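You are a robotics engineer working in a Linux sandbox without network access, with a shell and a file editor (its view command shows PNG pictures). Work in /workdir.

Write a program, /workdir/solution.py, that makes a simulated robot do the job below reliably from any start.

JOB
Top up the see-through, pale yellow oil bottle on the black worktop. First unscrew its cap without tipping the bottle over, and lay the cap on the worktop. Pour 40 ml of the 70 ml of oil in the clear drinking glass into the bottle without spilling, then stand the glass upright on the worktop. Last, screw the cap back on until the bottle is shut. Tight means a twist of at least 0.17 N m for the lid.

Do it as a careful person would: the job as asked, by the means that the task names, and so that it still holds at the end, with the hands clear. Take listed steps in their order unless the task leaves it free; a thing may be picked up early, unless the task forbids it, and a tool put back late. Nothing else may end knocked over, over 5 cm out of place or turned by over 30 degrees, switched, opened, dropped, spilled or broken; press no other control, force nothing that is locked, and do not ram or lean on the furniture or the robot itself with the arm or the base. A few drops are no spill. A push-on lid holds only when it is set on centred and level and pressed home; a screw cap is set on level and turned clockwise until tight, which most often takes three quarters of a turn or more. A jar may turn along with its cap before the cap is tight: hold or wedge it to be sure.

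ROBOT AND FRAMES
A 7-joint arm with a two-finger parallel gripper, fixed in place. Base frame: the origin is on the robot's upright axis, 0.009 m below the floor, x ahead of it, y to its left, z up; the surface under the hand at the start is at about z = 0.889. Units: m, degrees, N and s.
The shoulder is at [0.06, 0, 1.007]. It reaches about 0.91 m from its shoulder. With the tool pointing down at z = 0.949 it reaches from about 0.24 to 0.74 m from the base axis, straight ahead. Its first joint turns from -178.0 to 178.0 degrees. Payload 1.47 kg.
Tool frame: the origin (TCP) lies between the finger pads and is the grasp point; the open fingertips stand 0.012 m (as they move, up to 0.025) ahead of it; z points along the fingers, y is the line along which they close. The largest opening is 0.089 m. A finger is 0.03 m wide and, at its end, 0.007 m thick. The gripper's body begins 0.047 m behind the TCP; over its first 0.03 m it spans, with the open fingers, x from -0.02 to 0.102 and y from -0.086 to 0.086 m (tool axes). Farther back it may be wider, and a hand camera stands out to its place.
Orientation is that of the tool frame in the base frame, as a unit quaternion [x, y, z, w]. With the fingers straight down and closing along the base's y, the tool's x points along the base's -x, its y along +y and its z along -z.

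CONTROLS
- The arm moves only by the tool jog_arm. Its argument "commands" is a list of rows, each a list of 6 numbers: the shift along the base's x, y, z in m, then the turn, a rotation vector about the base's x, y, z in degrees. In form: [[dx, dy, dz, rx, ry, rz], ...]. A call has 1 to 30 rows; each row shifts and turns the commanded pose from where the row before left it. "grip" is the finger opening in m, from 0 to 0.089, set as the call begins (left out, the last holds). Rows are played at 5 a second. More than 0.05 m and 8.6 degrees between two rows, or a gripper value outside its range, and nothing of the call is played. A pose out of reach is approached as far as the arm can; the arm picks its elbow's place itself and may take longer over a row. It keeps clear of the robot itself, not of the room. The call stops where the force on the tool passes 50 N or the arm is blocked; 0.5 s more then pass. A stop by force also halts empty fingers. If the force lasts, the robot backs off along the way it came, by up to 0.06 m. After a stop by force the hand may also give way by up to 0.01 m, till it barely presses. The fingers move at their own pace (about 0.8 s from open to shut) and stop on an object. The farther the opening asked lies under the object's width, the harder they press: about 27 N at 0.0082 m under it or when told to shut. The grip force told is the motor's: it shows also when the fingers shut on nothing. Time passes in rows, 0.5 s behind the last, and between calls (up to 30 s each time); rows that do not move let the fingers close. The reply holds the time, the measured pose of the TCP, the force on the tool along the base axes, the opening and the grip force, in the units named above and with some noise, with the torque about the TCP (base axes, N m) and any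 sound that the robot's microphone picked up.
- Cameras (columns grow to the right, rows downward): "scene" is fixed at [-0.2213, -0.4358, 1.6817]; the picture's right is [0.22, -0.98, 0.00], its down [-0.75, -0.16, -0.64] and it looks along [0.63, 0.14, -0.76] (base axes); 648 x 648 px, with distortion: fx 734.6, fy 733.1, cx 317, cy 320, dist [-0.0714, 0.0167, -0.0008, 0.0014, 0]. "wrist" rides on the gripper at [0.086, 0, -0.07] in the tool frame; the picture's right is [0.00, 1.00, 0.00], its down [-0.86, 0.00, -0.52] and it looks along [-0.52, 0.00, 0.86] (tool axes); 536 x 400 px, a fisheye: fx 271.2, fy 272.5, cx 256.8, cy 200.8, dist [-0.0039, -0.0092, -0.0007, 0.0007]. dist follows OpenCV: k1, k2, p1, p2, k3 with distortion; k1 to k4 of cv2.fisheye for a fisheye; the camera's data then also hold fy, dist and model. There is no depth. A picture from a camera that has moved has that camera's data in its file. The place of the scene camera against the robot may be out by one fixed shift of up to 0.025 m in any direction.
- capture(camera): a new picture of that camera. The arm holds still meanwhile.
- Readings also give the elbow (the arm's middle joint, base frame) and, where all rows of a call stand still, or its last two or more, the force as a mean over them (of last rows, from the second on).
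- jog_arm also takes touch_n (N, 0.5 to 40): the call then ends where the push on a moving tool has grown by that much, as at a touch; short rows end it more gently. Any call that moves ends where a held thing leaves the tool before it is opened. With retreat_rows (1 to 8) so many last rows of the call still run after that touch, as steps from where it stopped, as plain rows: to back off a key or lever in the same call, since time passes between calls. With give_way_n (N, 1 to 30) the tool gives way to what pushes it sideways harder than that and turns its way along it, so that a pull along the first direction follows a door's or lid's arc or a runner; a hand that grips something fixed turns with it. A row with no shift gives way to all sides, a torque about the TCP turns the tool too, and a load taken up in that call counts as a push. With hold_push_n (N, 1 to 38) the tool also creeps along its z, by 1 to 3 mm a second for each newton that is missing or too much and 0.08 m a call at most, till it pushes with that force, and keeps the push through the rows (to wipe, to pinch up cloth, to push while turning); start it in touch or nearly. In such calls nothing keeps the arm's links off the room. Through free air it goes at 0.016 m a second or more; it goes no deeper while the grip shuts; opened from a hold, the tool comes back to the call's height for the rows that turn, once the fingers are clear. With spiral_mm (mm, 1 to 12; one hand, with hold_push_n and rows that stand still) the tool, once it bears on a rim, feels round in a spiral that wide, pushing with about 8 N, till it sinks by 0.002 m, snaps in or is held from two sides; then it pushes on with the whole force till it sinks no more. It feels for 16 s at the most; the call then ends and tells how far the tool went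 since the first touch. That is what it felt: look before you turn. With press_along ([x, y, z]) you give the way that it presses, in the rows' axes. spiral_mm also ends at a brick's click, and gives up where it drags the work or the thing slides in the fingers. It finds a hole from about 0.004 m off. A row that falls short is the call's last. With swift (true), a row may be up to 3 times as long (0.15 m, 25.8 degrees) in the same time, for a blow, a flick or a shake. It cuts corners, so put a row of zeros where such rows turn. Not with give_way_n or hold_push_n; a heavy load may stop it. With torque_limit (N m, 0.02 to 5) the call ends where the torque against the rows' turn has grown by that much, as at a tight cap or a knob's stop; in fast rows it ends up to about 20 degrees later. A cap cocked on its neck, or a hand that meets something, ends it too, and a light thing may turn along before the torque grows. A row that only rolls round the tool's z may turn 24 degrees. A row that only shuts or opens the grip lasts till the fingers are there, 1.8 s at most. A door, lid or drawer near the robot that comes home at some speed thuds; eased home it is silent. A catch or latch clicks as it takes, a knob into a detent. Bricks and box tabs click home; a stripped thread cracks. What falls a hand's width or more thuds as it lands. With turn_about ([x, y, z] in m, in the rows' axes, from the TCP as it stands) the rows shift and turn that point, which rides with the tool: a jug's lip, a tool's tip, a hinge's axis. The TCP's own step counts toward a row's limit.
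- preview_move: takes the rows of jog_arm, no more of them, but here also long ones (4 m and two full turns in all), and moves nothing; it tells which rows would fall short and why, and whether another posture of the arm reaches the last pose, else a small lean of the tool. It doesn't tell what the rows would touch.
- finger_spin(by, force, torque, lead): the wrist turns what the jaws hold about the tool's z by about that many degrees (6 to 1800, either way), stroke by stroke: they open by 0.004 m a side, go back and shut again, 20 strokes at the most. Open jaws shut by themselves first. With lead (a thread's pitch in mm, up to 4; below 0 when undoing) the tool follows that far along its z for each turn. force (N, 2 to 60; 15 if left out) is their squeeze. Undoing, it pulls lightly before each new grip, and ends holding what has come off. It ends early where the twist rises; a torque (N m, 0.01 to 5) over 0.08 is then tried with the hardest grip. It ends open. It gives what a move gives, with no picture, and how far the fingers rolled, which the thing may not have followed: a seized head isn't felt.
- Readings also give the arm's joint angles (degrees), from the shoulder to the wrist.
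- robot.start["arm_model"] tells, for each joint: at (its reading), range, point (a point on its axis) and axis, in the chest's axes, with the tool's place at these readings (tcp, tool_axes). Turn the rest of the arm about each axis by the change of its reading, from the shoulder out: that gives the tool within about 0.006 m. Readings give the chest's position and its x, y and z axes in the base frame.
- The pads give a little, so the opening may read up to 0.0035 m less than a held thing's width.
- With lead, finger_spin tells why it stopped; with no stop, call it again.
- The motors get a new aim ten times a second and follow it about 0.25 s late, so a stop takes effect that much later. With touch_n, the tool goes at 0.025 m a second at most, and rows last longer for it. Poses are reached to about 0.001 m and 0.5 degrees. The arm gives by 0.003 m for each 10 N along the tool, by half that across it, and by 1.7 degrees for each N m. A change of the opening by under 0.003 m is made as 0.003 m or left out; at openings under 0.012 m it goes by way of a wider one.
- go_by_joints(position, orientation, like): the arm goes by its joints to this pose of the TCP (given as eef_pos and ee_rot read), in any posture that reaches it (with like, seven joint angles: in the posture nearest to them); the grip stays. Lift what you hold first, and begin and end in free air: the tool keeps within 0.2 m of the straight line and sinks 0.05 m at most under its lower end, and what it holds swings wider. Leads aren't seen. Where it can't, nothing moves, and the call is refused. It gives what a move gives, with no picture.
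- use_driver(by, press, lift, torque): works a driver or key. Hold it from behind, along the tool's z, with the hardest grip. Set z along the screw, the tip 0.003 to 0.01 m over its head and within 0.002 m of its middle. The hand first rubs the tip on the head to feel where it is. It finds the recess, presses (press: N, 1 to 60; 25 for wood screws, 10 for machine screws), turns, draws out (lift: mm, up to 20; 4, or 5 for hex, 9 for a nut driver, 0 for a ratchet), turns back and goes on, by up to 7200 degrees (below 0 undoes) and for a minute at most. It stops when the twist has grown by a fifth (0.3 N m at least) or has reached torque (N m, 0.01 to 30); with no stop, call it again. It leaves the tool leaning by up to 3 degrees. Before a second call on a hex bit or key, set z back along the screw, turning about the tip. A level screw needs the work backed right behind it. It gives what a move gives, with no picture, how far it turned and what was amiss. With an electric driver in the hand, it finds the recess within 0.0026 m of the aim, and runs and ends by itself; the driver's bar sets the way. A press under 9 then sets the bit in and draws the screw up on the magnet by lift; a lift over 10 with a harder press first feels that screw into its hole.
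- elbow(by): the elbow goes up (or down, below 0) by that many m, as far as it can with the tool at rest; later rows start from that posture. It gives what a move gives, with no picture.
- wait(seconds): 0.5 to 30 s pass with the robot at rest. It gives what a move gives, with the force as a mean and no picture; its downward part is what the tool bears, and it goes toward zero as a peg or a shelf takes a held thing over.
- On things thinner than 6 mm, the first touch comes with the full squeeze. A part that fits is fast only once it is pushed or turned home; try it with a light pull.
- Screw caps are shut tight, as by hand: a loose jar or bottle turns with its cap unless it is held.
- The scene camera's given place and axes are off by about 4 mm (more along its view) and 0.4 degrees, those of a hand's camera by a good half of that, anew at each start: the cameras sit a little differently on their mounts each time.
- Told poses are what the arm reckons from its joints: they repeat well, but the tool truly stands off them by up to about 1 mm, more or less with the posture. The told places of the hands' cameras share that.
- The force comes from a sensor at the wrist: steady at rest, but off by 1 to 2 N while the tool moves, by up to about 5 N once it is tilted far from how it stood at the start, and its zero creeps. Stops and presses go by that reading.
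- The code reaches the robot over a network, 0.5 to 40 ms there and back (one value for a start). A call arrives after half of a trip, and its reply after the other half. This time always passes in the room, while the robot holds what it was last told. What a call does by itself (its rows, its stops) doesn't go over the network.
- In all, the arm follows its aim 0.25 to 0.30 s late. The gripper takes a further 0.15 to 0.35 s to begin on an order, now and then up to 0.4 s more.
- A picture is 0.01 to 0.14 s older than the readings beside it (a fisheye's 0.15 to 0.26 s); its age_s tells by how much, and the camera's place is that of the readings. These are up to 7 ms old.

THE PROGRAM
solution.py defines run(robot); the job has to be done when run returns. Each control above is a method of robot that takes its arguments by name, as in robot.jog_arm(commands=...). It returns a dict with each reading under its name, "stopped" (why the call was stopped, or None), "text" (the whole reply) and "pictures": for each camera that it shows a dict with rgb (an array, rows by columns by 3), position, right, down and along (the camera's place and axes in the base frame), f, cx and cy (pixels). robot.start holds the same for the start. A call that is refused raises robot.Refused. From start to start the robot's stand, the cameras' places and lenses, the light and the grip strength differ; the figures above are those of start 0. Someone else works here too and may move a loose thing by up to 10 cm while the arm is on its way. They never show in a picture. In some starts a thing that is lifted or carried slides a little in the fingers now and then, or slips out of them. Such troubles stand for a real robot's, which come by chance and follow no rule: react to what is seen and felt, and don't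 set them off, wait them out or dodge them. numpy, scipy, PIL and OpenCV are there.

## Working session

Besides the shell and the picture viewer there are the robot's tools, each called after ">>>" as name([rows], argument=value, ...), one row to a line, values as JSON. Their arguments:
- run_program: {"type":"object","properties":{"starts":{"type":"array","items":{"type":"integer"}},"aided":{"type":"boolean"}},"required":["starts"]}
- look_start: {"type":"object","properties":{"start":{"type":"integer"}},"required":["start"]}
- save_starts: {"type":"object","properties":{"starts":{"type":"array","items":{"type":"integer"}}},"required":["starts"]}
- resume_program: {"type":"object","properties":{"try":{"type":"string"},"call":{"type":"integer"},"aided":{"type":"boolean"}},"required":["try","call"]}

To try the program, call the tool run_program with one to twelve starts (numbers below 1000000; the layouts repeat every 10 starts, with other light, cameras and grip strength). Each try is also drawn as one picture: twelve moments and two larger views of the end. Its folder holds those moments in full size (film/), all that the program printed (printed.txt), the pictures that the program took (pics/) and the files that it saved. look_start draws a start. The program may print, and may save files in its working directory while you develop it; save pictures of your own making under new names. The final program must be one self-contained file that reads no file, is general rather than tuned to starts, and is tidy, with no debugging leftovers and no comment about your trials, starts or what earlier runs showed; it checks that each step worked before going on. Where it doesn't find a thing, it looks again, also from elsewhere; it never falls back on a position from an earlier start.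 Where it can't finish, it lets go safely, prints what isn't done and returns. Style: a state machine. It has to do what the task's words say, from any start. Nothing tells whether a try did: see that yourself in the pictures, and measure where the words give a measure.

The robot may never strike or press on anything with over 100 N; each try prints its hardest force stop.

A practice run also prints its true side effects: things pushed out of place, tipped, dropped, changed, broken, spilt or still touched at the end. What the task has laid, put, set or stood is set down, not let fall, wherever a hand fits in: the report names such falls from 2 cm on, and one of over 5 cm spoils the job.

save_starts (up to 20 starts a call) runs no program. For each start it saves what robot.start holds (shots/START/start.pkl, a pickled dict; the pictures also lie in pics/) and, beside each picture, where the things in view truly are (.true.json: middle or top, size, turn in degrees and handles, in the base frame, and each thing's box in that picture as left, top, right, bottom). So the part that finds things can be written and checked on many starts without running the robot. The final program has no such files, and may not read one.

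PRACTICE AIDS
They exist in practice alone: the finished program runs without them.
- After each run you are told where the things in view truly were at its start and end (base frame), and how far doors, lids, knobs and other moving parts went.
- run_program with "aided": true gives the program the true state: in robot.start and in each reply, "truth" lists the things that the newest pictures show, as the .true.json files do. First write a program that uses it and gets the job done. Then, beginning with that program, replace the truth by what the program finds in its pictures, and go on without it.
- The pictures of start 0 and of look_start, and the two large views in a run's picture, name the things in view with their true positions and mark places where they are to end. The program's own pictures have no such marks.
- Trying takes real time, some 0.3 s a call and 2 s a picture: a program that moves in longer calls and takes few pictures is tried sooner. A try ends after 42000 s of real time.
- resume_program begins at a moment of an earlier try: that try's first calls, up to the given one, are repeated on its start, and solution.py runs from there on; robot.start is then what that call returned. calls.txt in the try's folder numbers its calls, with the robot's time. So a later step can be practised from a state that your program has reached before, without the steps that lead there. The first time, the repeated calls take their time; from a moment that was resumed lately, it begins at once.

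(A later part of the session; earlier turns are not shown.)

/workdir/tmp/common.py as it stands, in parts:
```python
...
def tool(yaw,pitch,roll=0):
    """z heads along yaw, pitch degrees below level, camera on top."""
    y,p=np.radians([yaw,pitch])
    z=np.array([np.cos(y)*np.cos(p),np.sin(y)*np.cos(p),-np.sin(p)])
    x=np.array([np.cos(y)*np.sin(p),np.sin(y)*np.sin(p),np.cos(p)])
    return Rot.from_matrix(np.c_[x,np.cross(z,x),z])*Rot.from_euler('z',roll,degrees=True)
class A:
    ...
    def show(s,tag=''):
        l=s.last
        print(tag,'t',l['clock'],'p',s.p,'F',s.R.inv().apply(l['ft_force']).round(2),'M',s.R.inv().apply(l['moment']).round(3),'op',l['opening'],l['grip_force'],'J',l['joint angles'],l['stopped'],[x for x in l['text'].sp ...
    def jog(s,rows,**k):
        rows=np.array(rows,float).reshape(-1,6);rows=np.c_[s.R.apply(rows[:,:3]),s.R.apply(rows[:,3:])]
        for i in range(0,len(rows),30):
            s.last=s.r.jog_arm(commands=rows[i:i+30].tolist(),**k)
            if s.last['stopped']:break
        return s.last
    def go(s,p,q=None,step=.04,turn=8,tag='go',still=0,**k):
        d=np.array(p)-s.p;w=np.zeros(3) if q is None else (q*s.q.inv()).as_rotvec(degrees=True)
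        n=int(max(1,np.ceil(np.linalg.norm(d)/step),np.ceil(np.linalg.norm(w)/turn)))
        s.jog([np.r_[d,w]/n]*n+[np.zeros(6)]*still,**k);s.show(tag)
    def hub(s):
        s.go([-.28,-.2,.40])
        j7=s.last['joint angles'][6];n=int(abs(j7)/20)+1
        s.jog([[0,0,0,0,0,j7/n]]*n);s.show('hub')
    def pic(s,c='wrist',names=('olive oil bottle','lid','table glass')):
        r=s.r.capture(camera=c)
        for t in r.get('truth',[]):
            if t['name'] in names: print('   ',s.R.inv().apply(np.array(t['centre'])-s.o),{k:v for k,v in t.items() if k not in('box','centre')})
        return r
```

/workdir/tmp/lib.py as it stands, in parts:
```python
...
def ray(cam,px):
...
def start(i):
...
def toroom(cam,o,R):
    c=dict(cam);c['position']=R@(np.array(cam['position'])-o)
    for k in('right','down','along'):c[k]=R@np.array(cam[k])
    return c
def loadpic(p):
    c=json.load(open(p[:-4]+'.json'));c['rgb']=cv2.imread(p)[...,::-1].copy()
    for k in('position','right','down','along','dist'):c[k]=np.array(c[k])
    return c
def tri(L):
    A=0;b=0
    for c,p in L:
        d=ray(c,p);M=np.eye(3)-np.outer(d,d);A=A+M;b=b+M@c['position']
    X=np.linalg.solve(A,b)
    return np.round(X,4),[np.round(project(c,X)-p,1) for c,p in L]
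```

```bash
cd /workdir; ls runs/004_start1 runs/004_start1/pics; head -c 3500 runs/004_start1/printed.txt; cat runs/004_start1/calls.txt | head -8 | cut -c1-200
cat > tmp/mont.py <<'E'
import sys,cv2,numpy as np
out,n,s=sys.argv[1],int(sys.argv[2]),float(sys.argv[3])
L=[]
for f in sys.argv[4:]:
    im=cv2.resize(cv2.imread(f),None,fx=s,fy=s,interpolation=cv2.INTER_CUBIC if s>1 else cv2.INTER_AREA);cv2.putText(im,f.split('/')[-1][:-4],(3,12),0,.45,(0,255,255),1);L.append(im)
h=max(x.shape[0] for x in L);w=max(x.shape[1] for x in L)
L=[cv2.copyMakeBorder(x,0,h-x.shape[0],0,w-x.shape[1],0) for x in L]
while len(L)%n:L.append(L[0]*0)
cv2.imwrite(out,np.vstack([np.hstack(L[i:i+n]) for i in range(0,len(L),n)]))
E
python3 tmp/mont.py tmp/a.png 3 1 $(ls runs/004_start1/pics/*wrist.png | tail -12);  python3 tmp/mont.py tmp/b.png 3 .8 $(ls runs/004_start1/pics/*scene.png | tail -4 | head -3)
```

```text
runs/004_start1:
calls.txt
film
film.png
pics
printed.txt
solution.py

runs/004_start1/pics:
000_scene.json
000_scene.png
000_wrist.json
000_wrist.png
005_wrist.json
005_wrist.png
007_wrist.json
007_wrist.png
009_wrist.json
009_wrist.png
010_scene.json
010_scene.png
012_wrist.json
012_wrist.png
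013_scene.json
013_scene.png
015_wrist.json
015_wrist.png
017_wrist.json
017_wrist.png
019_wrist.json
019_wrist.png
022_wrist.json
022_wrist.png
023_scene.json
023_scene.png
025_wrist.json
025_wrist.png
027_wrist.json
027_wrist.png
030_wrist.json
030_wrist.png
031_scene.json
031_scene.png
033_wrist.json
033_wrist.png
034_scene.json
034_scene.png
{'name': 'table glass', 'centre': [0.455, -0.088, 0.915], 'size': [0.06, 0.057, 0.09], 'yaw': -3.0, 'tilt': 0, 'foot_top_z': [0.87, 0.96]} {'name': 'olive oil bottle', 'centre': [0.627, 0.128, 0.979], 'size': [0.099, 0.099, 0.218], 'yaw': -3.0, 'tilt': 0, 'foot_top_z': [0.87, 1.088]}
go t 1.0 p [-0.2802 -0.2004  0.3998] F [ 0.08  0.3  -0.3 ] M [-0.05  -0.003  0.   ] op 0.0888 0.0 J [-105.3, -44.8, 35.8, 83.5, 32.6, 130.5, 124.3] None ["joints allow a turn about the tool's z of: [80.0, -350.0]"]
hub t 3.0 p [-0.2799 -0.2002  0.3999] F [0.18 0.31 0.1 ] M [-0.042  0.028 -0.01 ] op 0.0888 0.1 J [-65.0, -29.4, 28.5, 86.3, 15.6, 119.2, 23.2] None ["joints allow a turn about the tool's z of: [200.0, -220.0]"]
dict_keys(['stopped', 'text', 'clock', 'eef_pos', 'ee_rot', 'ft_force', 'moment', 'opening', 'grip_force', 'joint angles', 'elbow', "joints allow a turn about the tool's z of", 'chest position', 'chest axes', 'truth', 'pictures']) dict_keys([])
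clock: 3.0
eef_pos: [0.337, -0.0573, 1.2699]
ee_rot: [0.886, -0.463, -0.001, 0.0]
ft_force: [0.2, 0.3, 0.1]
moment: [-0.04, 0.03, -0.01]
opening: 0.0888
grip_force: 0.1
joint angles: [-65.0, -29.4, 28.5, 86.3, 15.6, 119.2, 23.2]
elbow: [0.039, 0.1041, 1.2851]
joints allow a turn about the tool's z of: [200.0, -220.0]
chest position: [-0.0001, 0.0002, 1.007]
chest axes: [[1.0, 0.0, 0.0], [0.0, 1.0, 0.0], [0.0, 0.0, 1.0]]
go t 5.3 p [-0.1998 -0.1995  0.3511] F [ 0.22 -0.29  0.4 ] M [0.028 0.042 0.02 ] op 0.0888 0.1 J [-46.4, -34.5, 18.4, 109.3, 22.1, 87.1, -33.9] None ["joints allow a turn about the tool's z of: [240.0, -220.0]"]
go t 7.6 p [-0.2    -0.1501  0.35  ] F [ 0.84 -0.66  0.8 ] M [0.022 0.151 0.12 ] op 0.0888 0.1 J [-12.7, -58.1, -0.6, 145.7, 38.9, 43.4, -47.1] None ["joints allow a turn about the tool's z of: [20.0, -200.0]"]
go t 9.4 p [-0.2003 -0.1997  0.3793] F [ 0.74 -0.76  0.3 ] M [-0.003  0.06   0.13 ] op 0.0888 0.0 J [12.7, -62.5, -1.9, 161.6, 58.6, -17.5, -59.1] None ["joints allow a turn about the tool's z of: [280.0, -230.0]"]
go t 11.6 p [-0.1991 -0.1013  0.3006] F [ 0.84 -0.76  0.6 ] M [-0.035  0.088  0.15 ] op 0.0888 0.1 J [46.8, -68.4, -22.3, 174.8, 39.9, -31.9, -57.4] None ["joints allow a turn about the tool's z of: [290.0, -220.0]"]
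go t 13.2 p [-0.15   -0.2     0.2999] F [0.09 0.11 0.7 ] M [-0.073  0.056  0.02 ] op 0.0888 0.1 J [41.4, -66.4, -56.3, 142.9, 24.5, 36.5, -77.4] None ["joints allow a turn about the tool's z of: [280.0, -150.0]"]
go t 14.6 p [-0.0999 -0.0992  0.2595] F [ 0.53 -0.57  0.9 ] M [-0.036  0.118  0.09 ] op 0.0888 0.0 J [44.0, -42.6, -42.8, 141.6, 24.3, 26.3, -62.2] None ["joints allow a turn about the tool's z of: [260.0, -180.0]"]
go t 15.9 p [-0.0401 -0.0414  0.2402] F [ 0.71 -0.26  1.  ] M [-0.078  0.146  0.09 ] op 0.0888 0.0 J [64.2, -31.0, -53.6, 134.4, 33.0, 16.4, -66.8] None ["joints allow a turn about the tool's z of: [260.0, -180.0]"]
go t 18.3 p [-0.0003 -0.0587  0.2405] F [-0.03  0.6   0.6 ] M [-0.11   0.004 -0.01 ] op 0.0888 0.0 J [101.8, -42.2, -93.5, 101.7, 24.1, 58.3, -87.8] None ["joints allow a turn about the tool's z of: [280.0, -140.0]"]
go t 20.8 p [-0.0999 -0.1001  0.2594] F [ 0.51 -0.17  0.6 ] M [-0.045  0.088  0.06 ] op 0.0888 0.1 J [41.3, -40.9, -40.7, 141.2, 28.8, 27.5, -65.3] None ["joints allow a turn about the tool's z of: [260.0, -180.0]"]
go t 23.2 p [-0.1594 -0.2244  0.1994] F [ 0.5  -0.07  0.3 ] M [-0.003  0.06   0.04 ] op 0.0888 0.0 J [30.9, -32.0, -47.5, 126.2, 5.9, 66.2, -73.0] None ["joints allow a turn about the to1 1.0 s jog_arm
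2 3.0 s jog_arm
3 5.3 s jog_arm
4 5.4 s capture
5 7.6 s jog_arm
6 7.6 s capture
7 9.4 s jog_arm
8 9.4 s capture
```

View /workdir/tmp/a.png

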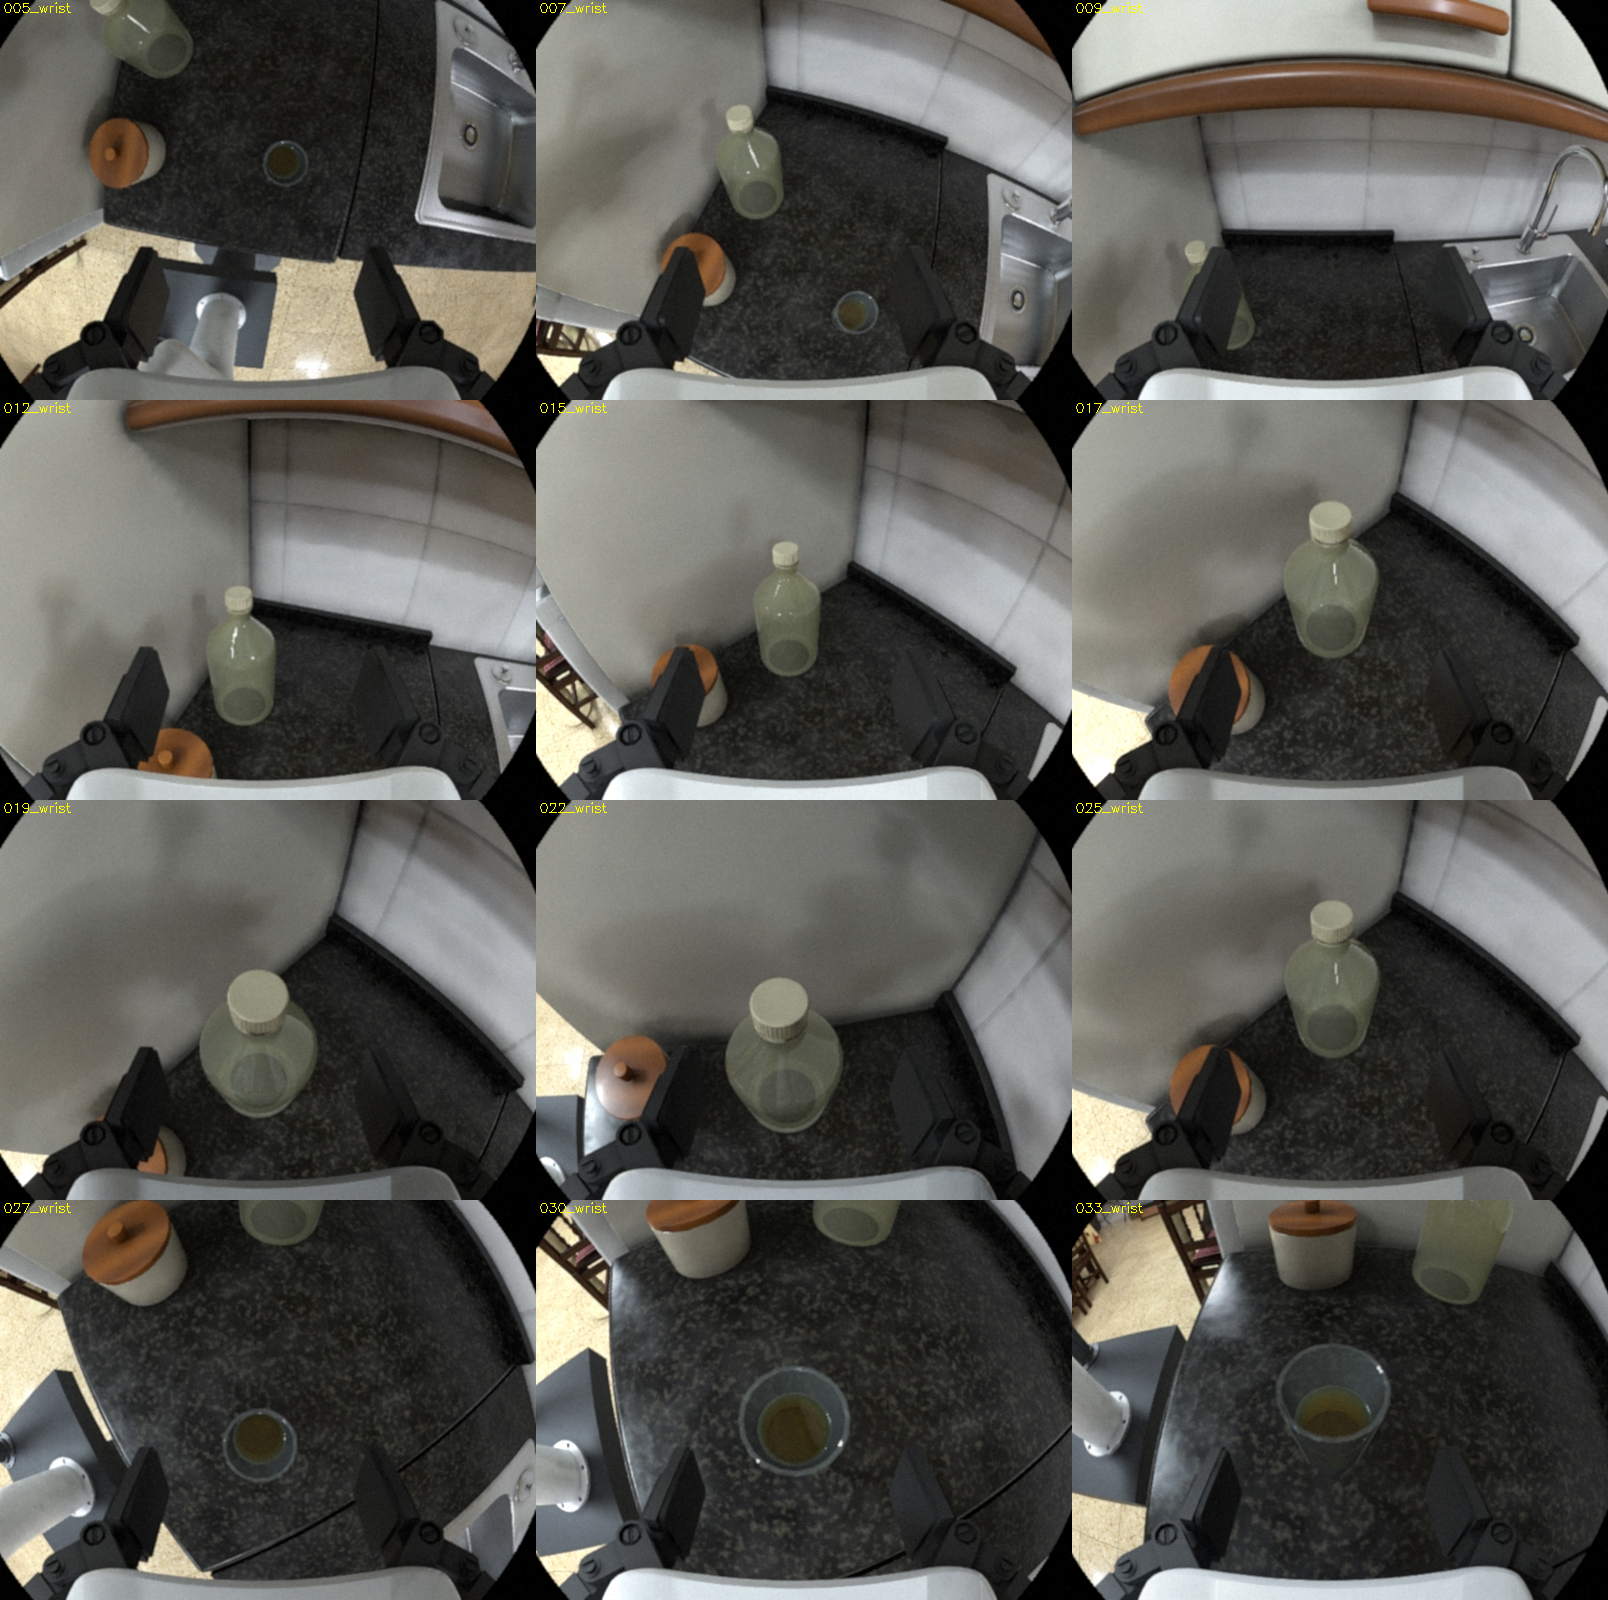

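View /workdir/tmp/b.png

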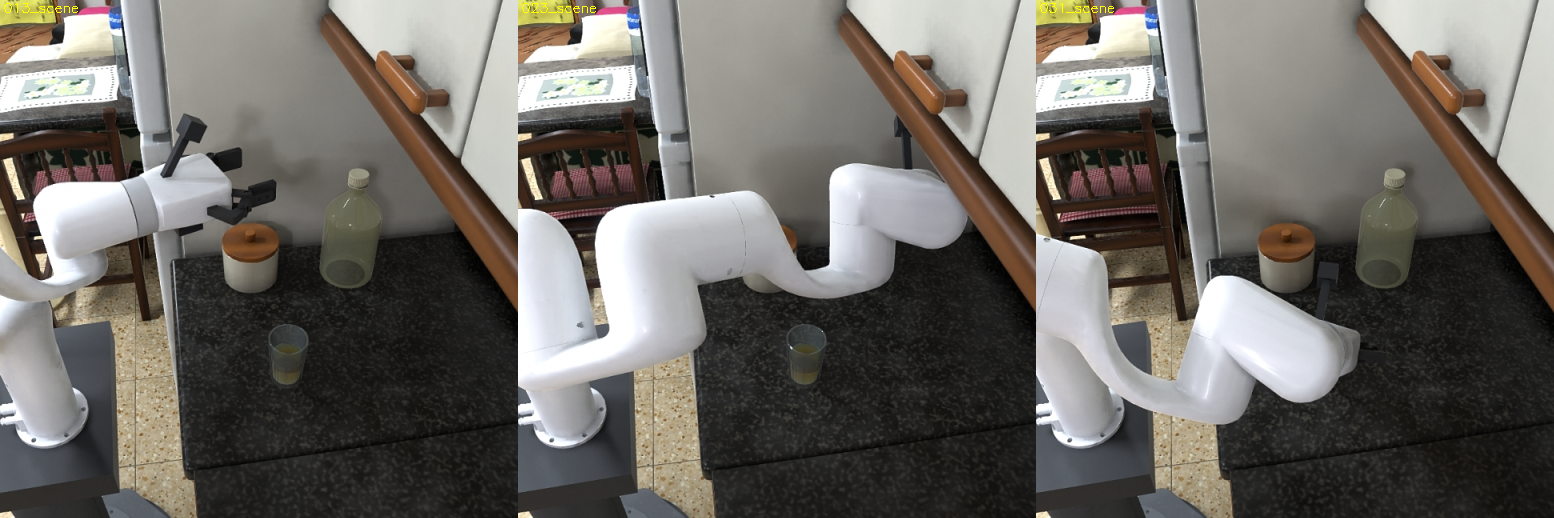

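```bash
cd /workdir/tmp; cat > m2.py <<'E'
from lib import *
d,T,o,R=start(1)
W={i:toroom(loadpic(f'/workdir/runs/004_start1/pics/{i:03d}_wrist.png'),o,R) for i in(5,7,9,12,15,17,19,22,27,30,33)}
def tri2(L):
    A=0;b=0
    for c,p in L:
        d=ray(c,p)[[0,2]];d/=np.linalg.norm(d);M=np.eye(2)-np.outer(d,d);A=A+M;b=b+M@c['position'][[0,2]]
    return np.linalg.solve(A,b)
print('rail bottom',tri2([(W[9],(1330-1072,108)),(W[12],(300,19))]),tri2([(W[9],(1330-1072,108)),(W[7],(1000-536,33))]))
print('rail end',tri([(W[9],(1076-1072,135)),(W[12],(130,30))]))
for p in[(1330-1072,62),(1330-1072,108),(1375-1072,14),(1500-1072,34)]:
    r=ray(W[9],p);print([np.round(W[9]['position']+r*(u-W[9]['position'][0])/r[0],3) for u in(-.06,-.09)])
print('back',tri([(W[9],(1393-1072,248)),(W[12],(431,650-400)),(W[15],(1012-536,680-400))]))
print('cap',tri([(W[19],(258,994-800)),(W[22],(779-536,1000-800)),(W[17],(1330-1072,513-400))]))
E
python3 m2.py; cd ..; cat > tmp/e2.py <<'E'
def run(robot):
    a=A(robot)
    a.hub();P=25
    a.go([-.12,-.12,.28],tool(45,P))
    a.go([-.06,-.02,.24],tool(20,P),grip=.055)
    a.go([0,0,.219],tool(20,P),step=.015);a.go([0,0,.219],tool(20,P));a.pic();a.pic('scene')
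    a.jog([0]*6,grip=0);a.show('grip');a.pic()
    a.jog([[0]*6]*10,hold_push_n=25,press_along=[0,0,-1]);a.show('press');a.pic()
    for i in range(6):
        a.jog([[0,0,0,0,0,3]]*3,hold_push_n=25,press_along=[0,0,-1]);a.show('turn');a.pic(names=('lid','olive oil bottle'))
    a.jog([[0,0,.002,0,0,0]]*2);a.show('up')
    a.jog([0]*6,grip=0.055);a.show('open');a.pic()
E
sed -i "s/'chest axes','truth')/'chest axes','truth',\"joints allow a turn about the tool's z of\")/; s/if k not in('box','centre')/if k not in('box','centre','size')/" tmp/common.py
cat tmp/common.py tmp/e2.py > solution.py
```

```text
rail bottom [-0.03730548  0.41740388] [-0.07391793  0.42506298]
rail end (array([-0.0587,  0.0842,  0.4236]), [array([1.4, 0.3]), array([-1.7, -0.8])])
[array([-0.06 , -0.201,  0.458]), array([-0.09 , -0.201,  0.459])]
[array([-0.06 , -0.201,  0.422]), array([-0.09 , -0.201,  0.428])]
[array([-0.06 , -0.234,  0.497]), array([-0.09 , -0.229,  0.493])]
[array([-0.06 , -0.343,  0.5  ]), array([-0.09 , -0.322,  0.495])]
back (array([ 0.2378, -0.3638,  0.0296]), [array([ 0.8, -3.5]), array([ 0.1, -3. ]), array([-4.9,  6.4])])
cap (array([ 0.0018, -0.0008,  0.2226]), [array([-0.9, -2.2]), array([-1.1,  1. ]), array([0.9, 0.5])])
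```

>>> run_program(starts=[1], aided=true)

```text
start 1: the program ran to its end; ended at 26 s after 27 calls; force stops 0; side effects: none; picture: runs/005_start1/film.png
truly, at the start (base frame, m): olive oil bottle middle [0.627, 0.128, 0.979], turned -3.0 degrees; table glass middle [0.455, -0.088, 0.915], turned -3.0 degrees; end worktop top [0.518, -0.09, 0.87], turned -93.0 degrees; souvenir magnet middle [0.275, 0.348, 1.267], turned -93.0 degrees; lid middle [0.627, 0.128, 1.084], turned -3.0 degrees; calendar magnet middle [0.275, 0.355, 1.173], turned -93.0 degrees; wooden lid middle [0.448, 0.157, 0.959], turned -3.0 degrees
truly, at the end (base frame, m): olive oil bottle middle [0.628, 0.129, 0.979], turned 49.0 degrees; table glass middle [0.455, -0.088, 0.915], turned -3.0 degrees; end worktop top [0.518, -0.09, 0.87], turned -93.0 degrees; lid middle [0.628, 0.129, 1.084], turned 51.0 degrees; wooden lid middle [0.448, 0.157, 0.959], turned -3.0 degrees; salt crock middle [0.448, 0.157, 0.908], turned -3.0 degrees
truly, parts that move: kitchen top drawer slides from 0 (shut) to 405 (open) mm: 0 at the start, 0 to 0 on the way, 0 at the end
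id', 'yaw': 6.0, 'tilt': 0, 'foot_top_z': [1.076, 1.092]}
turn t 18.1 p [0.001  0.003  0.2191] F [ 1.3   1.87 24.5 ] M [ 0.17   0.389 -0.15 ] op 0.0329 27.8 J [10.7, -6.8, 0.3, 125.3, 98.5, 21.6, -109.1] None []
    [0.0008 0.003  0.109 ] {'name': 'olive oil bottle', 'yaw': 15.0, 'tilt': 0, 'foot_top_z': [0.87, 1.088]}
    [0.0008 0.003  0.214 ] {'name': 'lid', 'yaw': 15.0, 'tilt': 0, 'foot_top_z': [1.075, 1.092]}
turn t 19.4 p [0.0012 0.0017 0.2191] F [-2.18  1.39 26.3 ] M [ 0.118  0.427 -0.17 ] op 0.0329 28.0 J [8.3, -5.5, -2.7, 124.2, 90.1, 33.7, -107.6] None []
    [0.0009 0.002  0.109 ] {'name': 'olive oil bottle', 'yaw': 23.0, 'tilt': 0, 'foot_top_z': [0.87, 1.088]}
    [0.0009 0.002  0.214 ] {'name': 'lid', 'yaw': 23.0, 'tilt': 0, 'foot_top_z': [1.075, 1.092]}
turn t 20.6 p [0.001  0.0018 0.219 ] F [-1.9  1.8 25.1] M [ 0.121  0.357 -0.25 ] op 0.0329 28.0 J [6.0, -2.5, -5.5, 120.8, 83.5, 46.1, -108.0] None []
    [0.0009 0.002  0.109 ] {'name': 'olive oil bottle', 'yaw': 32.0, 'tilt': 0, 'foot_top_z': [0.87, 1.088]}
    [0.0009 0.002  0.214 ] {'name': 'lid', 'yaw': 32.0, 'tilt': 0, 'foot_top_z': [1.075, 1.092]}
turn t 22.0 p [0.0009 0.002  0.219 ] F [-0.66  2.97 26.5 ] M [ 0.113  0.326 -0.28 ] op 0.0331 28.2 J [3.8, 1.9, -7.5, 115.5, 78.2, 58.1, -109.3] None []
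    [0.0009 0.002  0.109 ] {'name': 'olive oil bottle', 'yaw': 40.0, 'tilt': 0, 'foot_top_z': [0.87, 1.088]}
    [0.0009 0.002  0.214 ] {'name': 'lid', 'yaw': 42.0, 'tilt': 0, 'foot_top_z': [1.075, 1.092]}
turn t 23.2 p [0.0009 0.0016 0.219 ] F [ 0.37  2.52 26.1 ] M [ 0.175  0.29  -0.18 ] op 0.0331 27.4 J [1.6, 7.3, -8.7, 108.6, 74.0, 69.5, -110.8] None []
    [0.0009 0.0011 0.109 ] {'name': 'olive oil bottle', 'yaw': 49.0, 'tilt': 0, 'foot_top_z': [0.87, 1.088]}
    [0.0009 0.0011 0.214 ] {'name': 'lid', 'yaw': 51.0, 'tilt': 0, 'foot_top_z': [1.075, 1.092]}
up t 24.2 p [0.0009 0.0016 0.219 ] F [ 0.07  2.41 21.1 ] M [ 0.145  0.288 -0.22 ] op 0.0331 28.0 J [1.5, 7.3, -8.6, 108.5, 73.9, 69.6, -110.9] None []
open t 25.8 p [0.0008 0.0015 0.2189] F [-0.02  0.3   0.7 ] M [-0.101  0.015 -0.01 ] op 0.0547 0.0 J [1.4, 7.2, -8.6, 108.6, 74.0, 69.6, -110.8] None ['mean force: [0.11, 0.35, 0.82]']
    [0.0009 0.0011 0.109 ] {'name': 'olive oil bottle', 'yaw': 49.0, 'tilt': 0, 'foot_top_z': [0.87, 1.088]}
    [-0.1605 -0.2247  0.045 ] {'name': 'table glass', 'yaw': -3.0, 'tilt': 0, 'foot_top_z': [0.87, 0.96]}
    [0.0009 0.0011 0.214 ] {'name': 'lid', 'yaw': 51.0, 'tilt': 0, 'foot_top_z': [1.076, 1.092]}
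```

```bash
cd /workdir; cat $(ls -d runs/* | tail -1)/printed.txt
```

```text
go t 1.0 p [-0.2794 -0.2     0.3997] F [ 0.08  0.4  -0.1 ] M [-0.06   0.007  0.   ] op 0.0888 0.0 J [-105.4, -44.8, 35.9, 83.4, 32.7, 130.5, 124.4] None []
hub t 3.0 p [-0.2805 -0.2007  0.4002] F [-0.02  0.4   0.  ] M [-0.07   0.006 -0.01 ] op 0.0888 0.1 J [-65.5, -29.5, 28.6, 86.2, 15.8, 119.4, 23.1] None []
go t 7.1 p [-0.119  -0.1199  0.2794] F [ 0.52 -0.37  1.1 ] M [-0.077  0.136  0.09 ] op 0.0888 0.1 J [18.8, -37.9, -27.0, 141.1, 53.0, 38.8, -84.1] None []
go t 8.8 p [-0.0601 -0.0198  0.2415] F [ 0.87 -1.26  0.9 ] M [0.041 0.172 0.2  ] op 0.0547 0.1 J [25.5, -17.8, -3.0, 130.0, 116.5, -6.0, -115.2] None []
go t 10.3 p [-0.0002 -0.0002  0.2186] F [ 0.84 -0.76  0.8 ] M [0.012 0.151 0.14 ] op 0.0547 0.0 J [14.4, -4.2, 5.0, 118.3, 126.2, -2.2, -124.7] None []
go t 11.1 p [-0.0003  0.0005  0.2193] F [ 0.75 -0.96  0.9 ] M [0.022 0.151 0.16 ] op 0.0547 0.1 J [12.5, -3.9, 6.5, 117.1, 133.1, -2.6, -131.8] None []
    [0.    0.    0.109] {'name': 'olive oil bottle', 'yaw': -3.0, 'tilt': 0, 'foot_top_z': [0.87, 1.088]}
    [-0.1605 -0.2247  0.045 ] {'name': 'table glass', 'yaw': -3.0, 'tilt': 0, 'foot_top_z': [0.87, 0.96]}
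    [0.    0.    0.214] {'name': 'lid', 'yaw': -3.0, 'tilt': 0, 'foot_top_z': [1.076, 1.092]}
    [0.    0.    0.109] {'name': 'olive oil bottle', 'yaw': -3.0, 'tilt': 0, 'foot_top_z': [0.87, 1.088]}
    [-0.1605 -0.2247  0.045 ] {'name': 'table glass', 'yaw': -3.0, 'tilt': 0, 'foot_top_z': [0.87, 0.96]}
    [0.    0.    0.214] {'name': 'lid', 'yaw': -3.0, 'tilt': 0, 'foot_top_z': [1.076, 1.092]}
grip t 13.1 p [-0.0003  0.0005  0.2192] F [ 0.67 -1.27  0.9 ] M [0.042 0.152 0.17 ] op 0.0329 28.2 J [12.6, -3.9, 6.4, 117.1, 133.0, -2.6, -131.6] None ['mean force: [0.69, -1.17, 0.94]']
    [0.    0.    0.109] {'name': 'olive oil bottle', 'yaw': -3.0, 'tilt': 0, 'foot_top_z': [0.87, 1.088]}
    [-0.1605 -0.2247  0.045 ] {'name': 'table glass', 'yaw': -3.0, 'tilt': 0, 'foot_top_z': [0.87, 0.96]}
    [-0.0001  0.001   0.214 ] {'name': 'lid', 'yaw': -3.0, 'tilt': 0, 'foot_top_z': [1.076, 1.092]}
press t 15.7 p [-0.0001  0.0008  0.2192] F [-2.66 -4.65 24.6 ] M [-0.072  0.427  0.19 ] op 0.0329 28.3 J [9.3, -3.9, 8.3, 116.6, 142.2, -1.2, -141.4] None ['mean force: [-2.34, -4.06, 20.77]']
    [-0.0001  0.001   0.109 ] {'name': 'olive oil bottle', 'yaw': -3.0, 'tilt': 0, 'foot_top_z': [0.87, 1.088]}
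    [-0.1605 -0.2247  0.045 ] {'name': 'table glass', 'yaw': -3.0, 'tilt': 0, 'foot_top_z': [0.87, 0.96]}
    [-0.0001  0.001   0.214 ] {'name': 'lid', 'yaw': -3.0, 'tilt': 0, 'foot_top_z': [1.076, 1.092]}
turn t 16.9 p [0.002  0.0015 0.2194] F [ 2.22 -0.38 21.4 ] M [ 0.133  0.137 -0.03 ] op 0.0329 28.7 J [12.5, -6.1, 3.4, 123.3, 110.7, 9.5, -114.6] None []
    [0.0019 0.0021 0.109 ] {'name': 'olive oil bottle', 'yaw': 6.0, 'tilt': 0, 'foot_top_z': [0.87, 1.088]}
    [0.0019 0.0021 0.214 ] {'name': 'lid', 'yaw': 6.0, 'tilt': 0, 'foot_top_z': [1.076, 1.092]}
turn t 18.1 p [0.001  0.003  0.2191] F [ 1.3   1.87 24.5 ] M [ 0.17   0.389 -0.15 ] op 0.0329 27.8 J [10.7, -6.8, 0.3, 125.3, 98.5, 21.6, -109.1] None []
    [0.0008 0.003  0.109 ] {'name': 'olive oil bottle', 'yaw': 15.0, 'tilt': 0, 'foot_top_z': [0.87, 1.088]}
    [0.0008 0.003  0.214 ] {'name': 'lid', 'yaw': 15.0, 'tilt': 0, 'foot_top_z': [1.075, 1.092]}
turn t 19.4 p [0.0012 0.0017 0.2191] F [-2.18  1.39 26.3 ] M [ 0.118  0.427 -0.17 ] op 0.0329 28.0 J [8.3, -5.5, -2.7, 124.2, 90.1, 33.7, -107.6] None []
    [0.0009 0.002  0.109 ] {'name': 'olive oil bottle', 'yaw': 23.0, 'tilt': 0, 'foot_top_z': [0.87, 1.088]}
    [0.0009 0.002  0.214 ] {'name': 'lid', 'yaw': 23.0, 'tilt': 0, 'foot_top_z': [1.075, 1.092]}
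turn t 20.6 p [0.001  0.0018 0.219 ] F [-1.9  1.8 25.1] M [ 0.121  0.357 -0.25 ] op 0.0329 28.0 J [6.0, -2.5, -5.5, 120.8, 83.5, 46.1, -108.0] None []
    [0.0009 0.002  0.109 ] {'name': 'olive oil bottle', 'yaw': 32.0, 'tilt': 0, 'foot_top_z': [0.87, 1.088]}
    [0.0009 0.002  0.214 ] {'name': 'lid', 'yaw': 32.0, 'tilt': 0, 'foot_top_z': [1.075, 1.092]}
turn t 22.0 p [0.0009 0.002  0.219 ] F [-0.66  2.97 26.5 ] M [ 0.113  0.326 -0.28 ] op 0.0331 28.2 J [3.8, 1.9, -7.5, 115.5, 78.2, 58.1, -109.3] None []
    [0.0009 0.002  0.109 ] {'name': 'olive oil bottle', 'yaw': 40.0, 'tilt': 0, 'foot_top_z': [0.87, 1.088]}
    [0.0009 0.002  0.214 ] {'name': 'lid', 'yaw': 42.0, 'tilt': 0, 'foot_top_z': [1.075, 1.092]}
turn t 23.2 p [0.0009 0.0016 0.219 ] F [ 0.37  2.52 26.1 ] M [ 0.175  0.29  -0.18 ] op 0.0331 27.4 J [1.6, 7.3, -8.7, 108.6, 74.0, 69.5, -110.8] None []
    [0.0009 0.0011 0.109 ] {'name': 'olive oil bottle', 'yaw': 49.0, 'tilt': 0, 'foot_top_z': [0.87, 1.088]}
    [0.0009 0.0011 0.214 ] {'name': 'lid', 'yaw': 51.0, 'tilt': 0, 'foot_top_z': [1.075, 1.092]}
up t 24.2 p [0.0009 0.0016 0.219 ] F [ 0.07  2.41 21.1 ] M [ 0.145  0.288 -0.22 ] op 0.0331 28.0 J [1.5, 7.3, -8.6, 108.5, 73.9, 69.6, -110.9] None []
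open t 25.8 p [0.0008 0.0015 0.2189] F [-0.02  0.3   0.7 ] M [-0.101  0.015 -0.01 ] op 0.0547 0.0 J [1.4, 7.2, -8.6, 108.6, 74.0, 69.6, -110.8] None ['mean force: [0.11, 0.35, 0.82]']
    [0.0009 0.0011 0.109 ] {'name': 'olive oil bottle', 'yaw': 49.0, 'tilt': 0, 'foot_top_z': [0.87, 1.088]}
    [-0.1605 -0.2247  0.045 ] {'name': 'table glass', 'yaw': -3.0, 'tilt': 0, 'foot_top_z': [0.87, 0.96]}
    [0.0009 0.0011 0.214 ] {'name': 'lid', 'yaw': 51.0, 'tilt': 0, 'foot_top_z': [1.076, 1.092]}
```

```bash
cd /workdir; cat >> tmp/common.py <<'E'
    def st(s,c='wrist'):
        r=s.r.capture(camera=c);T={t['name']:t for t in r['truth']};o=''
        for n in('olive oil bottle','lid'):
            if n in T:
                t=T[n];o+=f" {n[:3]} {(1000*s.R.inv().apply(np.array(t['centre'])-s.o)).round()} y{t['yaw']} t{t['tilt']}"+str({k:v for k,v in t.items() if k not in('box','centre','size','name','yaw','tilt','foot_top_z')} or '')
        l=s.last
        print('F',s.R.inv().apply(l['ft_force']).round(1),'M',s.R.inv().apply(l['moment']).round(2),(1000*s.p).round(1),l['opening'],l['grip_force'],l['stopped'] or '',l.get('sound',''),o)
        return T
E
cat > tmp/e2.py <<'E'
def run(robot):
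    a=A(robot);a.show=lambda *x:None
    a.hub();P=25
    a.go([-.12,-.12,.28],tool(45,P))
    a.go([-.06,-.03,.24],tool(30,P),grip=.055)
    a.go([0,0,.217],tool(30,P),step=.015);a.go([0,0,.217],tool(30,P))
    a.jog([0]*6,grip=0);a.st()
    a.jog([[0]*6]*10,hold_push_n=38,press_along=[0,0,-1]);a.st()
    for i in range(6):
        a.jog([[0,0,0,0,0,1 if i<3 else 3]]*3,hold_push_n=38,press_along=[0,0,-1]);a.st()
    a.jog([[0]*6]*10,hold_push_n=2,press_along=[0,0,-1]);a.st()
    a.jog([0]*6,grip=0.055);a.st()
E
cat tmp/common.py tmp/e2.py > solution.py
cat > tmp/last.sh <<'E'
#!/bin/bash
for d in $(ls -d /workdir/runs/* | tail -${1:-1}); do echo "== $d"; cat $d/printed.txt; done
E
chmod +x tmp/last.sh
```

```text
(no output)
```

>>> run_program(starts=[1,0,2,8], aided=true)

```text
start 1: the program ran to its end; ended at 26 s after 26 calls; force stops 0; side effects: none; picture: runs/006_start1/film.png
truly, at the start (base frame, m): olive oil bottle middle [0.627, 0.128, 0.979], turned -3.0 degrees; table glass middle [0.455, -0.088, 0.915], turned -3.0 degrees; end worktop top [0.518, -0.09, 0.87], turned -93.0 degrees; souvenir magnet middle [0.275, 0.348, 1.267], turned -93.0 degrees; lid middle [0.627, 0.128, 1.084], turned -3.0 degrees; calendar magnet middle [0.275, 0.355, 1.173], turned -93.0 degrees; wooden lid middle [0.448, 0.157, 0.959], turned -3.0 degrees
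truly, at the end (base frame, m): olive oil bottle middle [0.625, 0.127, 0.979], turned 2.0 degrees; table glass middle [0.455, -0.088, 0.915], turned -3.0 degrees; end worktop top [0.518, -0.09, 0.87], turned -93.0 degrees; lid middle [0.625, 0.127, 1.084], turned 34.0 degrees; wooden lid middle [0.448, 0.157, 0.959], turned -3.0 degrees; salt crock middle [0.448, 0.157, 0.908], turned -3.0 degrees
truly, parts that move: kitchen top drawer slides from 0 (shut) to 405 (open) mm: 0 at the start, 0 to 0 on the way, 0 at the end
F [ 0.5 -0.6  1. ] M [-0.03  0.15  0.12] [ -0.3  -0.1 216.3] 0.0329 27.9    oli [  0.   0. 109.] y-3.0 t0 lid [  0.   0. 214.] y-3.0 t0
F [-5.3 -3.4 38.2] M [-0.09  0.31  0.11] [ -0.1  -0.1 216. ] 0.0329 28.2    oli [  0.   0. 109.] y-3.0 t0 lid [  0.   0. 214.] y-3.0 t0
F [-4.7 -2.4 37.1] M [ 0.03  0.24 -0.06] [  1.1  -1.2 216.1] 0.0329 27.4    oli [  1.  -1. 109.] y0.0 t0 lid [  1.  -1. 214.] y0.0 t0
F [-1.5 -2.5 38.2] M [-0.01  0.24 -0.25] [  2.2  -1.4 216. ] 0.0329 27.3    oli [  2.  -2. 109.] y2.0 t0 lid [  2.  -2. 214.] y3.0 t0
F [-1.4 -1.2 38. ] M [ 0.01  0.26 -0.19] [  2.5  -1.5 216.1] 0.0329 28.0    oli [  2.  -2. 109.] y3.0 t0 lid [  2.  -2. 214.] y6.0 t0
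F [ 0.4 -0.5 37.8] M [-0.01  0.23 -0.24] [  2.7  -1.4 216. ] 0.0329 27.2    oli [  3.  -2. 109.] y4.0 t0 lid [  3.  -2. 214.] y15.0 t0
F [-1.1  0.6 40. ] M [-0.    0.28 -0.16] [  2.7  -1.4 216. ] 0.0329 27.7    oli [  3.  -2. 109.] y4.0 t0 lid [  3.  -2. 214.] y24.0 t0
F [ 1.7  0.7 37.9] M [ 0.13  0.14 -0.1 ] [  2.7  -1.4 216. ] 0.0329 27.6    oli [  3.  -2. 109.] y4.0 t0 lid [  3.  -2. 214.] y33.0 t0
F [ 1.1 -0.   3.5] M [-0.12 -0.25 -0.01] [  0.   -0.4 216.5] 0.0329 28.0    oli [ -1.  -1. 109.] y2.0 t0 lid [  0.   0. 214.] y34.0 t1
F [0.5 0.3 0.6] M [-0.09  0.05  0.04] [ -0.5  -0.1 215.6] 0.0547 0.0    oli [ -2.  -1. 109.] y2.0 t0 lid [ -2.  -1. 214.] y34.0 t0

start 0: the program ran to its end; ended at 25 s after 26 calls; force stops 0; side effects: none; picture: runs/006_start0/film.png
truly, at the start (base frame, m): olive oil bottle middle [0.543, -0.42, 0.998], turned -51.0 degrees; table glass middle [0.268, -0.436, 0.934], turned -51.0 degrees; end worktop top [0.309, -0.483, 0.889], turned -141.0 degrees; souvenir magnet middle [0.474, -0.011, 1.285], turned -141.0 degrees; round magnet middle [0.548, 0.051, 1.251], turned -141.0 degrees; wooden lid middle [0.446, -0.267, 0.978], turned -51.0 degrees; palm magnet middle [0.558, 0.056, 1.335], turned -141.0 degrees; lid middle [0.543, -0.42, 1.102], turned -51.0 degrees; round magnet middle [0.555, 0.057, 1.192], turned -141.0 degrees
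truly, at the end (base frame, m): olive oil bottle middle [0.542, -0.418, 0.998], turned -47.0 degrees; table glass middle [0.268, -0.436, 0.934], turned -51.0 degrees; end worktop top [0.309, -0.483, 0.889], turned -141.0 degrees; lid middle [0.542, -0.418, 1.102], turned -16.0 degrees; wooden lid middle [0.446, -0.267, 0.978], turned -51.0 degrees; salt crock middle [0.446, -0.267, 0.926], turned -51.0 degrees; kitchen top drawer middle [0.384, -0.434, 0.777], slid to 0.0 (shut 0.0, open 0.405); calendar magnet middle [0.48, -0.007, 1.191], turned -141.0 degrees
truly, parts that move: kitchen top drawer slides from 0 (shut) to 405 (open) mm: 0 at the start, 0 to 0 on the way, 0 at the end
F [ 0.2 -0.   0. ] M [-0.02  0.   -0.01] [ -0.3  -0.7 217. ] 0.0329 27.0    oli [ -0.   1. 109.] y-51.0 t0 lid [ -1.   2. 213.] y-51.0 t0
F [-4.6 -3.8 38.2] M [-0.01  0.13  0.01] [  0.5  -1.8 216.3] 0.0329 26.8    oli [  0.   0. 109.] y-51.0 t0 lid [  0.   0. 213.] y-51.0 t0
F [-2.7 -4.4 36.7] M [ 0.03  0.03 -0.19] [  2.   -2.5 216.2] 0.0329 27.1    oli [  1.   0. 109.] y-49.0 t0 lid [  1.   0. 213.] y-48.0 t0
F [-0.8 -3.2 38.2] M [-0.04  0.07 -0.34] [  2.9  -2.5 216. ] 0.0329 27.1    oli [  2.  -0. 109.] y-47.0 t0 lid [  2.  -0. 213.] y-46.0 t0
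F [ 1.5 -1.8 36.1] M [ 0.07 -0.03 -0.34] [  3.3  -2.1 216. ] 0.0329 27.0    oli [  3.   0. 109.] y-46.0 t0 lid [  3.   0. 213.] y-43.0 t0
F [ 2.  -1.7 38. ] M [-0.02  0.05 -0.28] [  3.4  -2.2 216.1] 0.0329 27.1    oli [  3.   0. 109.] y-45.0 t0 lid [  3.   0. 213.] y-34.0 t0
F [ 2.4 -1.5 38.9] M [ 0.12  0.12 -0.18] [  3.3  -2.1 216. ] 0.0331 26.7    oli [  3.   0. 109.] y-45.0 t0 lid [  3.   0. 213.] y-25.0 t0
F [ 4.9 -0.8 38.6] M [ 0.05  0.02 -0.09] [  3.4  -1.8 216. ] 0.0331 26.8    oli [  3.   0. 109.] y-45.0 t0 lid [  3.   0. 213.] y-16.0 t0
F [ 1.1 -0.   2.6] M [-0.03 -0.31 -0.02] [  0.1  -0.7 215.9] 0.0329 26.9    oli [ -1.   1. 109.] y-46.0 t0 lid [ -0.   1. 214.] y-15.0 t1
F [0.1 0.2 0. ] M [-0.03  0.01  0.  ] [  0.   -0.4 215. ] 0.0547 0.1    oli [ -2.   0. 109.] y-47.0 t0 lid [ -2.   0. 213.] y-16.0 t0

start 2: the program ran to its end; ended at 25 s after 26 calls; force stops 0; side effects: none; picture: runs/006_start2/film.png
truly, at the start (base frame, m): olive oil bottle middle [0.287, 0.586, 0.988], turned 46.0 degrees; table glass middle [0.339, 0.315, 0.924], turned 46.0 degrees; end worktop top [0.381, 0.362, 0.879], turned -44.0 degrees; souvenir magnet middle [-0.109, 0.462, 1.276], turned -44.0 degrees; lid middle [0.287, 0.586, 1.093], turned 46.0 degrees; calendar magnet middle [-0.114, 0.467, 1.182], turned -44.0 degrees; wooden lid middle [0.148, 0.469, 0.968], turned 46.0 degrees; salt crock middle [0.148, 0.469, 0.917], turned 46.0 degrees; round magnet middle [-0.187, 0.534, 1.183], turned -44.0 degrees
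truly, at the end (base frame, m): olive oil bottle middle [0.287, 0.585, 0.988], turned 52.0 degrees; table glass middle [0.339, 0.315, 0.924], turned 46.0 degrees; end worktop top [0.381, 0.362, 0.879], turned -44.0 degrees; lid middle [0.287, 0.585, 1.093], turned 83.0 degrees; wooden lid middle [0.148, 0.469, 0.968], turned 46.0 degrees; salt crock middle [0.148, 0.469, 0.917], turned 46.0 degrees; kitchen top drawer middle [0.322, 0.43, 0.768], slid to 0.0 (shut 0.0, open 0.405); calendar magnet middle [-0.114, 0.467, 1.182], turned -44.0 degrees
truly, parts that move: kitchen top drawer slides from 0 (shut) to 405 (open) mm: 0 at the start, 0 to 0 on the way, 0 at the end
F [0.2 0.1 0. ] M [0.01 0.01 0.01] [  0.5   0.5 216.5] 0.0328 27.6    oli [  0.   0. 110.] y46.0 t0 lid [  0.   0. 214.] y46.0 t0
F [-2.4 -0.9 37.2] M [-0.08  0.11 -0.16] [  0.6   1.4 215.3] 0.0328 27.5    oli [ -1.   1. 109.] y46.0 t0 lid [ -1.   1. 214.] y46.0 t0
F [-2.5 -1.2 36.4] M [ 0.06  0.02 -0.33] [  1.4   1.  215.4] 0.0328 27.8    oli [  1.   1. 109.] y48.0 t0 lid [  1.   1. 214.] y49.0 t0
F [-1.9 -1.2 38. ] M [ 0.04  0.13 -0.32] [  1.8   0.9 215.4] 0.0328 27.7    oli [  1.  -0. 109.] y49.0 t0 lid [  1.  -0. 214.] y52.0 t0
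F [-1.6 -1.2 37.8] M [ 0.11  0.05 -0.3 ] [  1.9   1.  215.3] 0.0328 27.8    oli [  1.  -0. 109.] y49.0 t0 lid [  1.  -0. 214.] y55.0 t0
F [-1.3  0.2 37.2] M [ 0.19  0.09 -0.24] [  2.3   0.8 215.3] 0.0328 27.9    oli [  1.  -0. 109.] y51.0 t0 lid [  1.  -0. 214.] y64.0 t0
F [-1.   1.3 39. ] M [ 0.14  0.12 -0.13] [  2.1   0.8 215.2] 0.0328 27.8    oli [  1.  -0. 109.] y51.0 t0 lid [  1.  -0. 214.] y73.0 t0
F [ 0.   1.4 39.8] M [ 0.12  0.15 -0.07] [  2.    0.8 215.2] 0.0332 27.7    oli [  1.  -0. 109.] y52.0 t0 lid [  1.  -0. 214.] y82.0 t0
F [0.7 0.9 2.3] M [ 0.06 -0.36 -0.02] [  0.1   0.1 215.3] 0.0328 28.0    oli [ -1.  -1. 109.] y52.0 t0 lid [ -0.  -1. 214.] y83.0 t0
F [-0.1  0.4 -0.5] M [ 0.03 -0.05 -0.04] [  0.1   0.1 212.9] 0.0548 0.1    oli [ -1.  -1. 109.] y52.0 t0 lid [ -1.  -1. 214.] y83.0 t0

start 8: the program ran to its end; ended at 26 s after 26 calls; force stops 0; side effects: none; picture: runs/006_start8/film.png
truly, at the start (base frame, m): olive oil bottle middle [0.564, 0.206, 0.981], turned 5.0 degrees; table glass middle [0.425, -0.032, 0.917], turned 5.0 degrees; end worktop top [0.488, -0.025, 0.872], turned -85.0 degrees; souvenir magnet middle [0.185, 0.374, 1.268], turned -85.0 degrees; calendar magnet middle [0.185, 0.381, 1.174], turned -85.0 degrees; round magnet middle [0.175, 0.471, 1.235], turned -85.0 degrees; palm magnet middle [0.176, 0.481, 1.318], turned -85.0 degrees; round magnet middle [0.174, 0.479, 1.175], turned -85.0 degrees; wooden lid middle [0.383, 0.21, 0.961], turned 5.0 degrees; lid middle [0.564, 0.206, 1.085], turned 5.0 degrees; salt crock middle [0.383, 0.21, 0.909], turned 5.0 degrees; flower magnet middle [0.165, 0.604, 1.31], turned -85.0 degrees; freezer door middle [0.195, 0.607, 1.379], turned to 0.0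 degrees (shut 0.0, open 110.0); flower magnet middle [0.165, 0.605, 1.162], turned -85.0 degrees
truly, at the end (base frame, m): olive oil bottle middle [0.563, 0.205, 0.981], turned 10.0 degrees; table glass middle [0.425, -0.032, 0.917], turned 5.0 degrees; end worktop top [0.488, -0.025, 0.872], turned -85.0 degrees; lid middle [0.563, 0.205, 1.086], turned 42.0 degrees; wooden lid middle [0.383, 0.21, 0.961], turned 5.0 degrees; salt crock middle [0.383, 0.21, 0.909], turned 5.0 degrees; kitchen top drawer middle [0.488, 0.066, 0.76], slid to 0.0 (shut 0.0, open 0.405); calendar magnet middle [0.185, 0.381, 1.174], turned -85.0 degrees
truly, parts that move: freezer door turns from 0 (shut) to 110 (open) degrees: 0 at the start, 0 to 0 on the way, 0 at the end; kitchen top drawer slides from 0 (shut) to 405 (open) mm: 0 at the start, 0 to 0 on the way, 0 at the end
F [ 2.6  0.3 -0.2] M [-0.04  0.15  0.11] [ -0.6   0.2 216.5] 0.0328 27.2    oli [  0.   1. 109.] y5.0 t0 lid [  0.   1. 213.] y5.0 t0
F [-2.3 -3.2 37.9] M [-0.04  0.24  0.13] [ -0.3  -0.1 216.2] 0.0328 27.6    oli [  0.   0. 109.] y5.0 t0 lid [  0.   0. 213.] y5.0 t0
F [-0.3 -2.6 37.3] M [ 0.1   0.11 -0.09] [  0.8  -0.8 216.1] 0.0328 27.8    oli [  2.  -0. 109.] y8.0 t0 lid [  2.  -0. 213.] y8.0 t0
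F [ 0.1 -2.1 36.8] M [ 0.15  0.13 -0.12] [  2.6  -1.1 216. ] 0.0328 28.0    oli [  3.  -1. 109.] y11.0 t0 lid [  3.  -1. 213.] y11.0 t0
F [ 3.6 -0.7 37.7] M [ 0.13  0.15 -0.18] [  3.3  -1.3 215.9] 0.0328 27.7    oli [  4.  -1. 109.] y12.0 t0 lid [  4.  -1. 213.] y14.0 t0
F [ 2.4  0.8 39.5] M [ 0.16  0.25 -0.1 ] [  3.4  -1.3 215.8] 0.0328 27.9    oli [  4.  -1. 109.] y12.0 t0 lid [  4.  -1. 213.] y23.0 t0
F [ 4.2  1.6 39.1] M [0.2  0.31 0.08] [  3.4  -1.3 215.8] 0.0331 28.1    oli [  4.  -1. 109.] y12.0 t0 lid [  4.  -1. 213.] y32.0 t0
F [ 5.8  2.4 39.6] M [0.02 0.35 0.22] [  3.5  -1.4 215.8] 0.0331 27.6    oli [  4.  -1. 109.] y12.0 t0 lid [  4.  -1. 213.] y41.0 t0
F [4.3 1.2 2.5] M [-0.06 -0.18  0.28] [ -0.5  -0.5 215.9] 0.0328 28.2    oli [  0.   0. 109.] y10.0 t0 lid [  0.   0. 214.] y42.0 t0
F [ 2.8  1.4 -0.1] M [-0.1   0.18  0.28] [ -1.2   0.1 214.3] 0.0547 0.1    oli [ -1.  -1. 109.] y10.0 t0 lid [ -1.  -1. 214.] y42.0 t0
```

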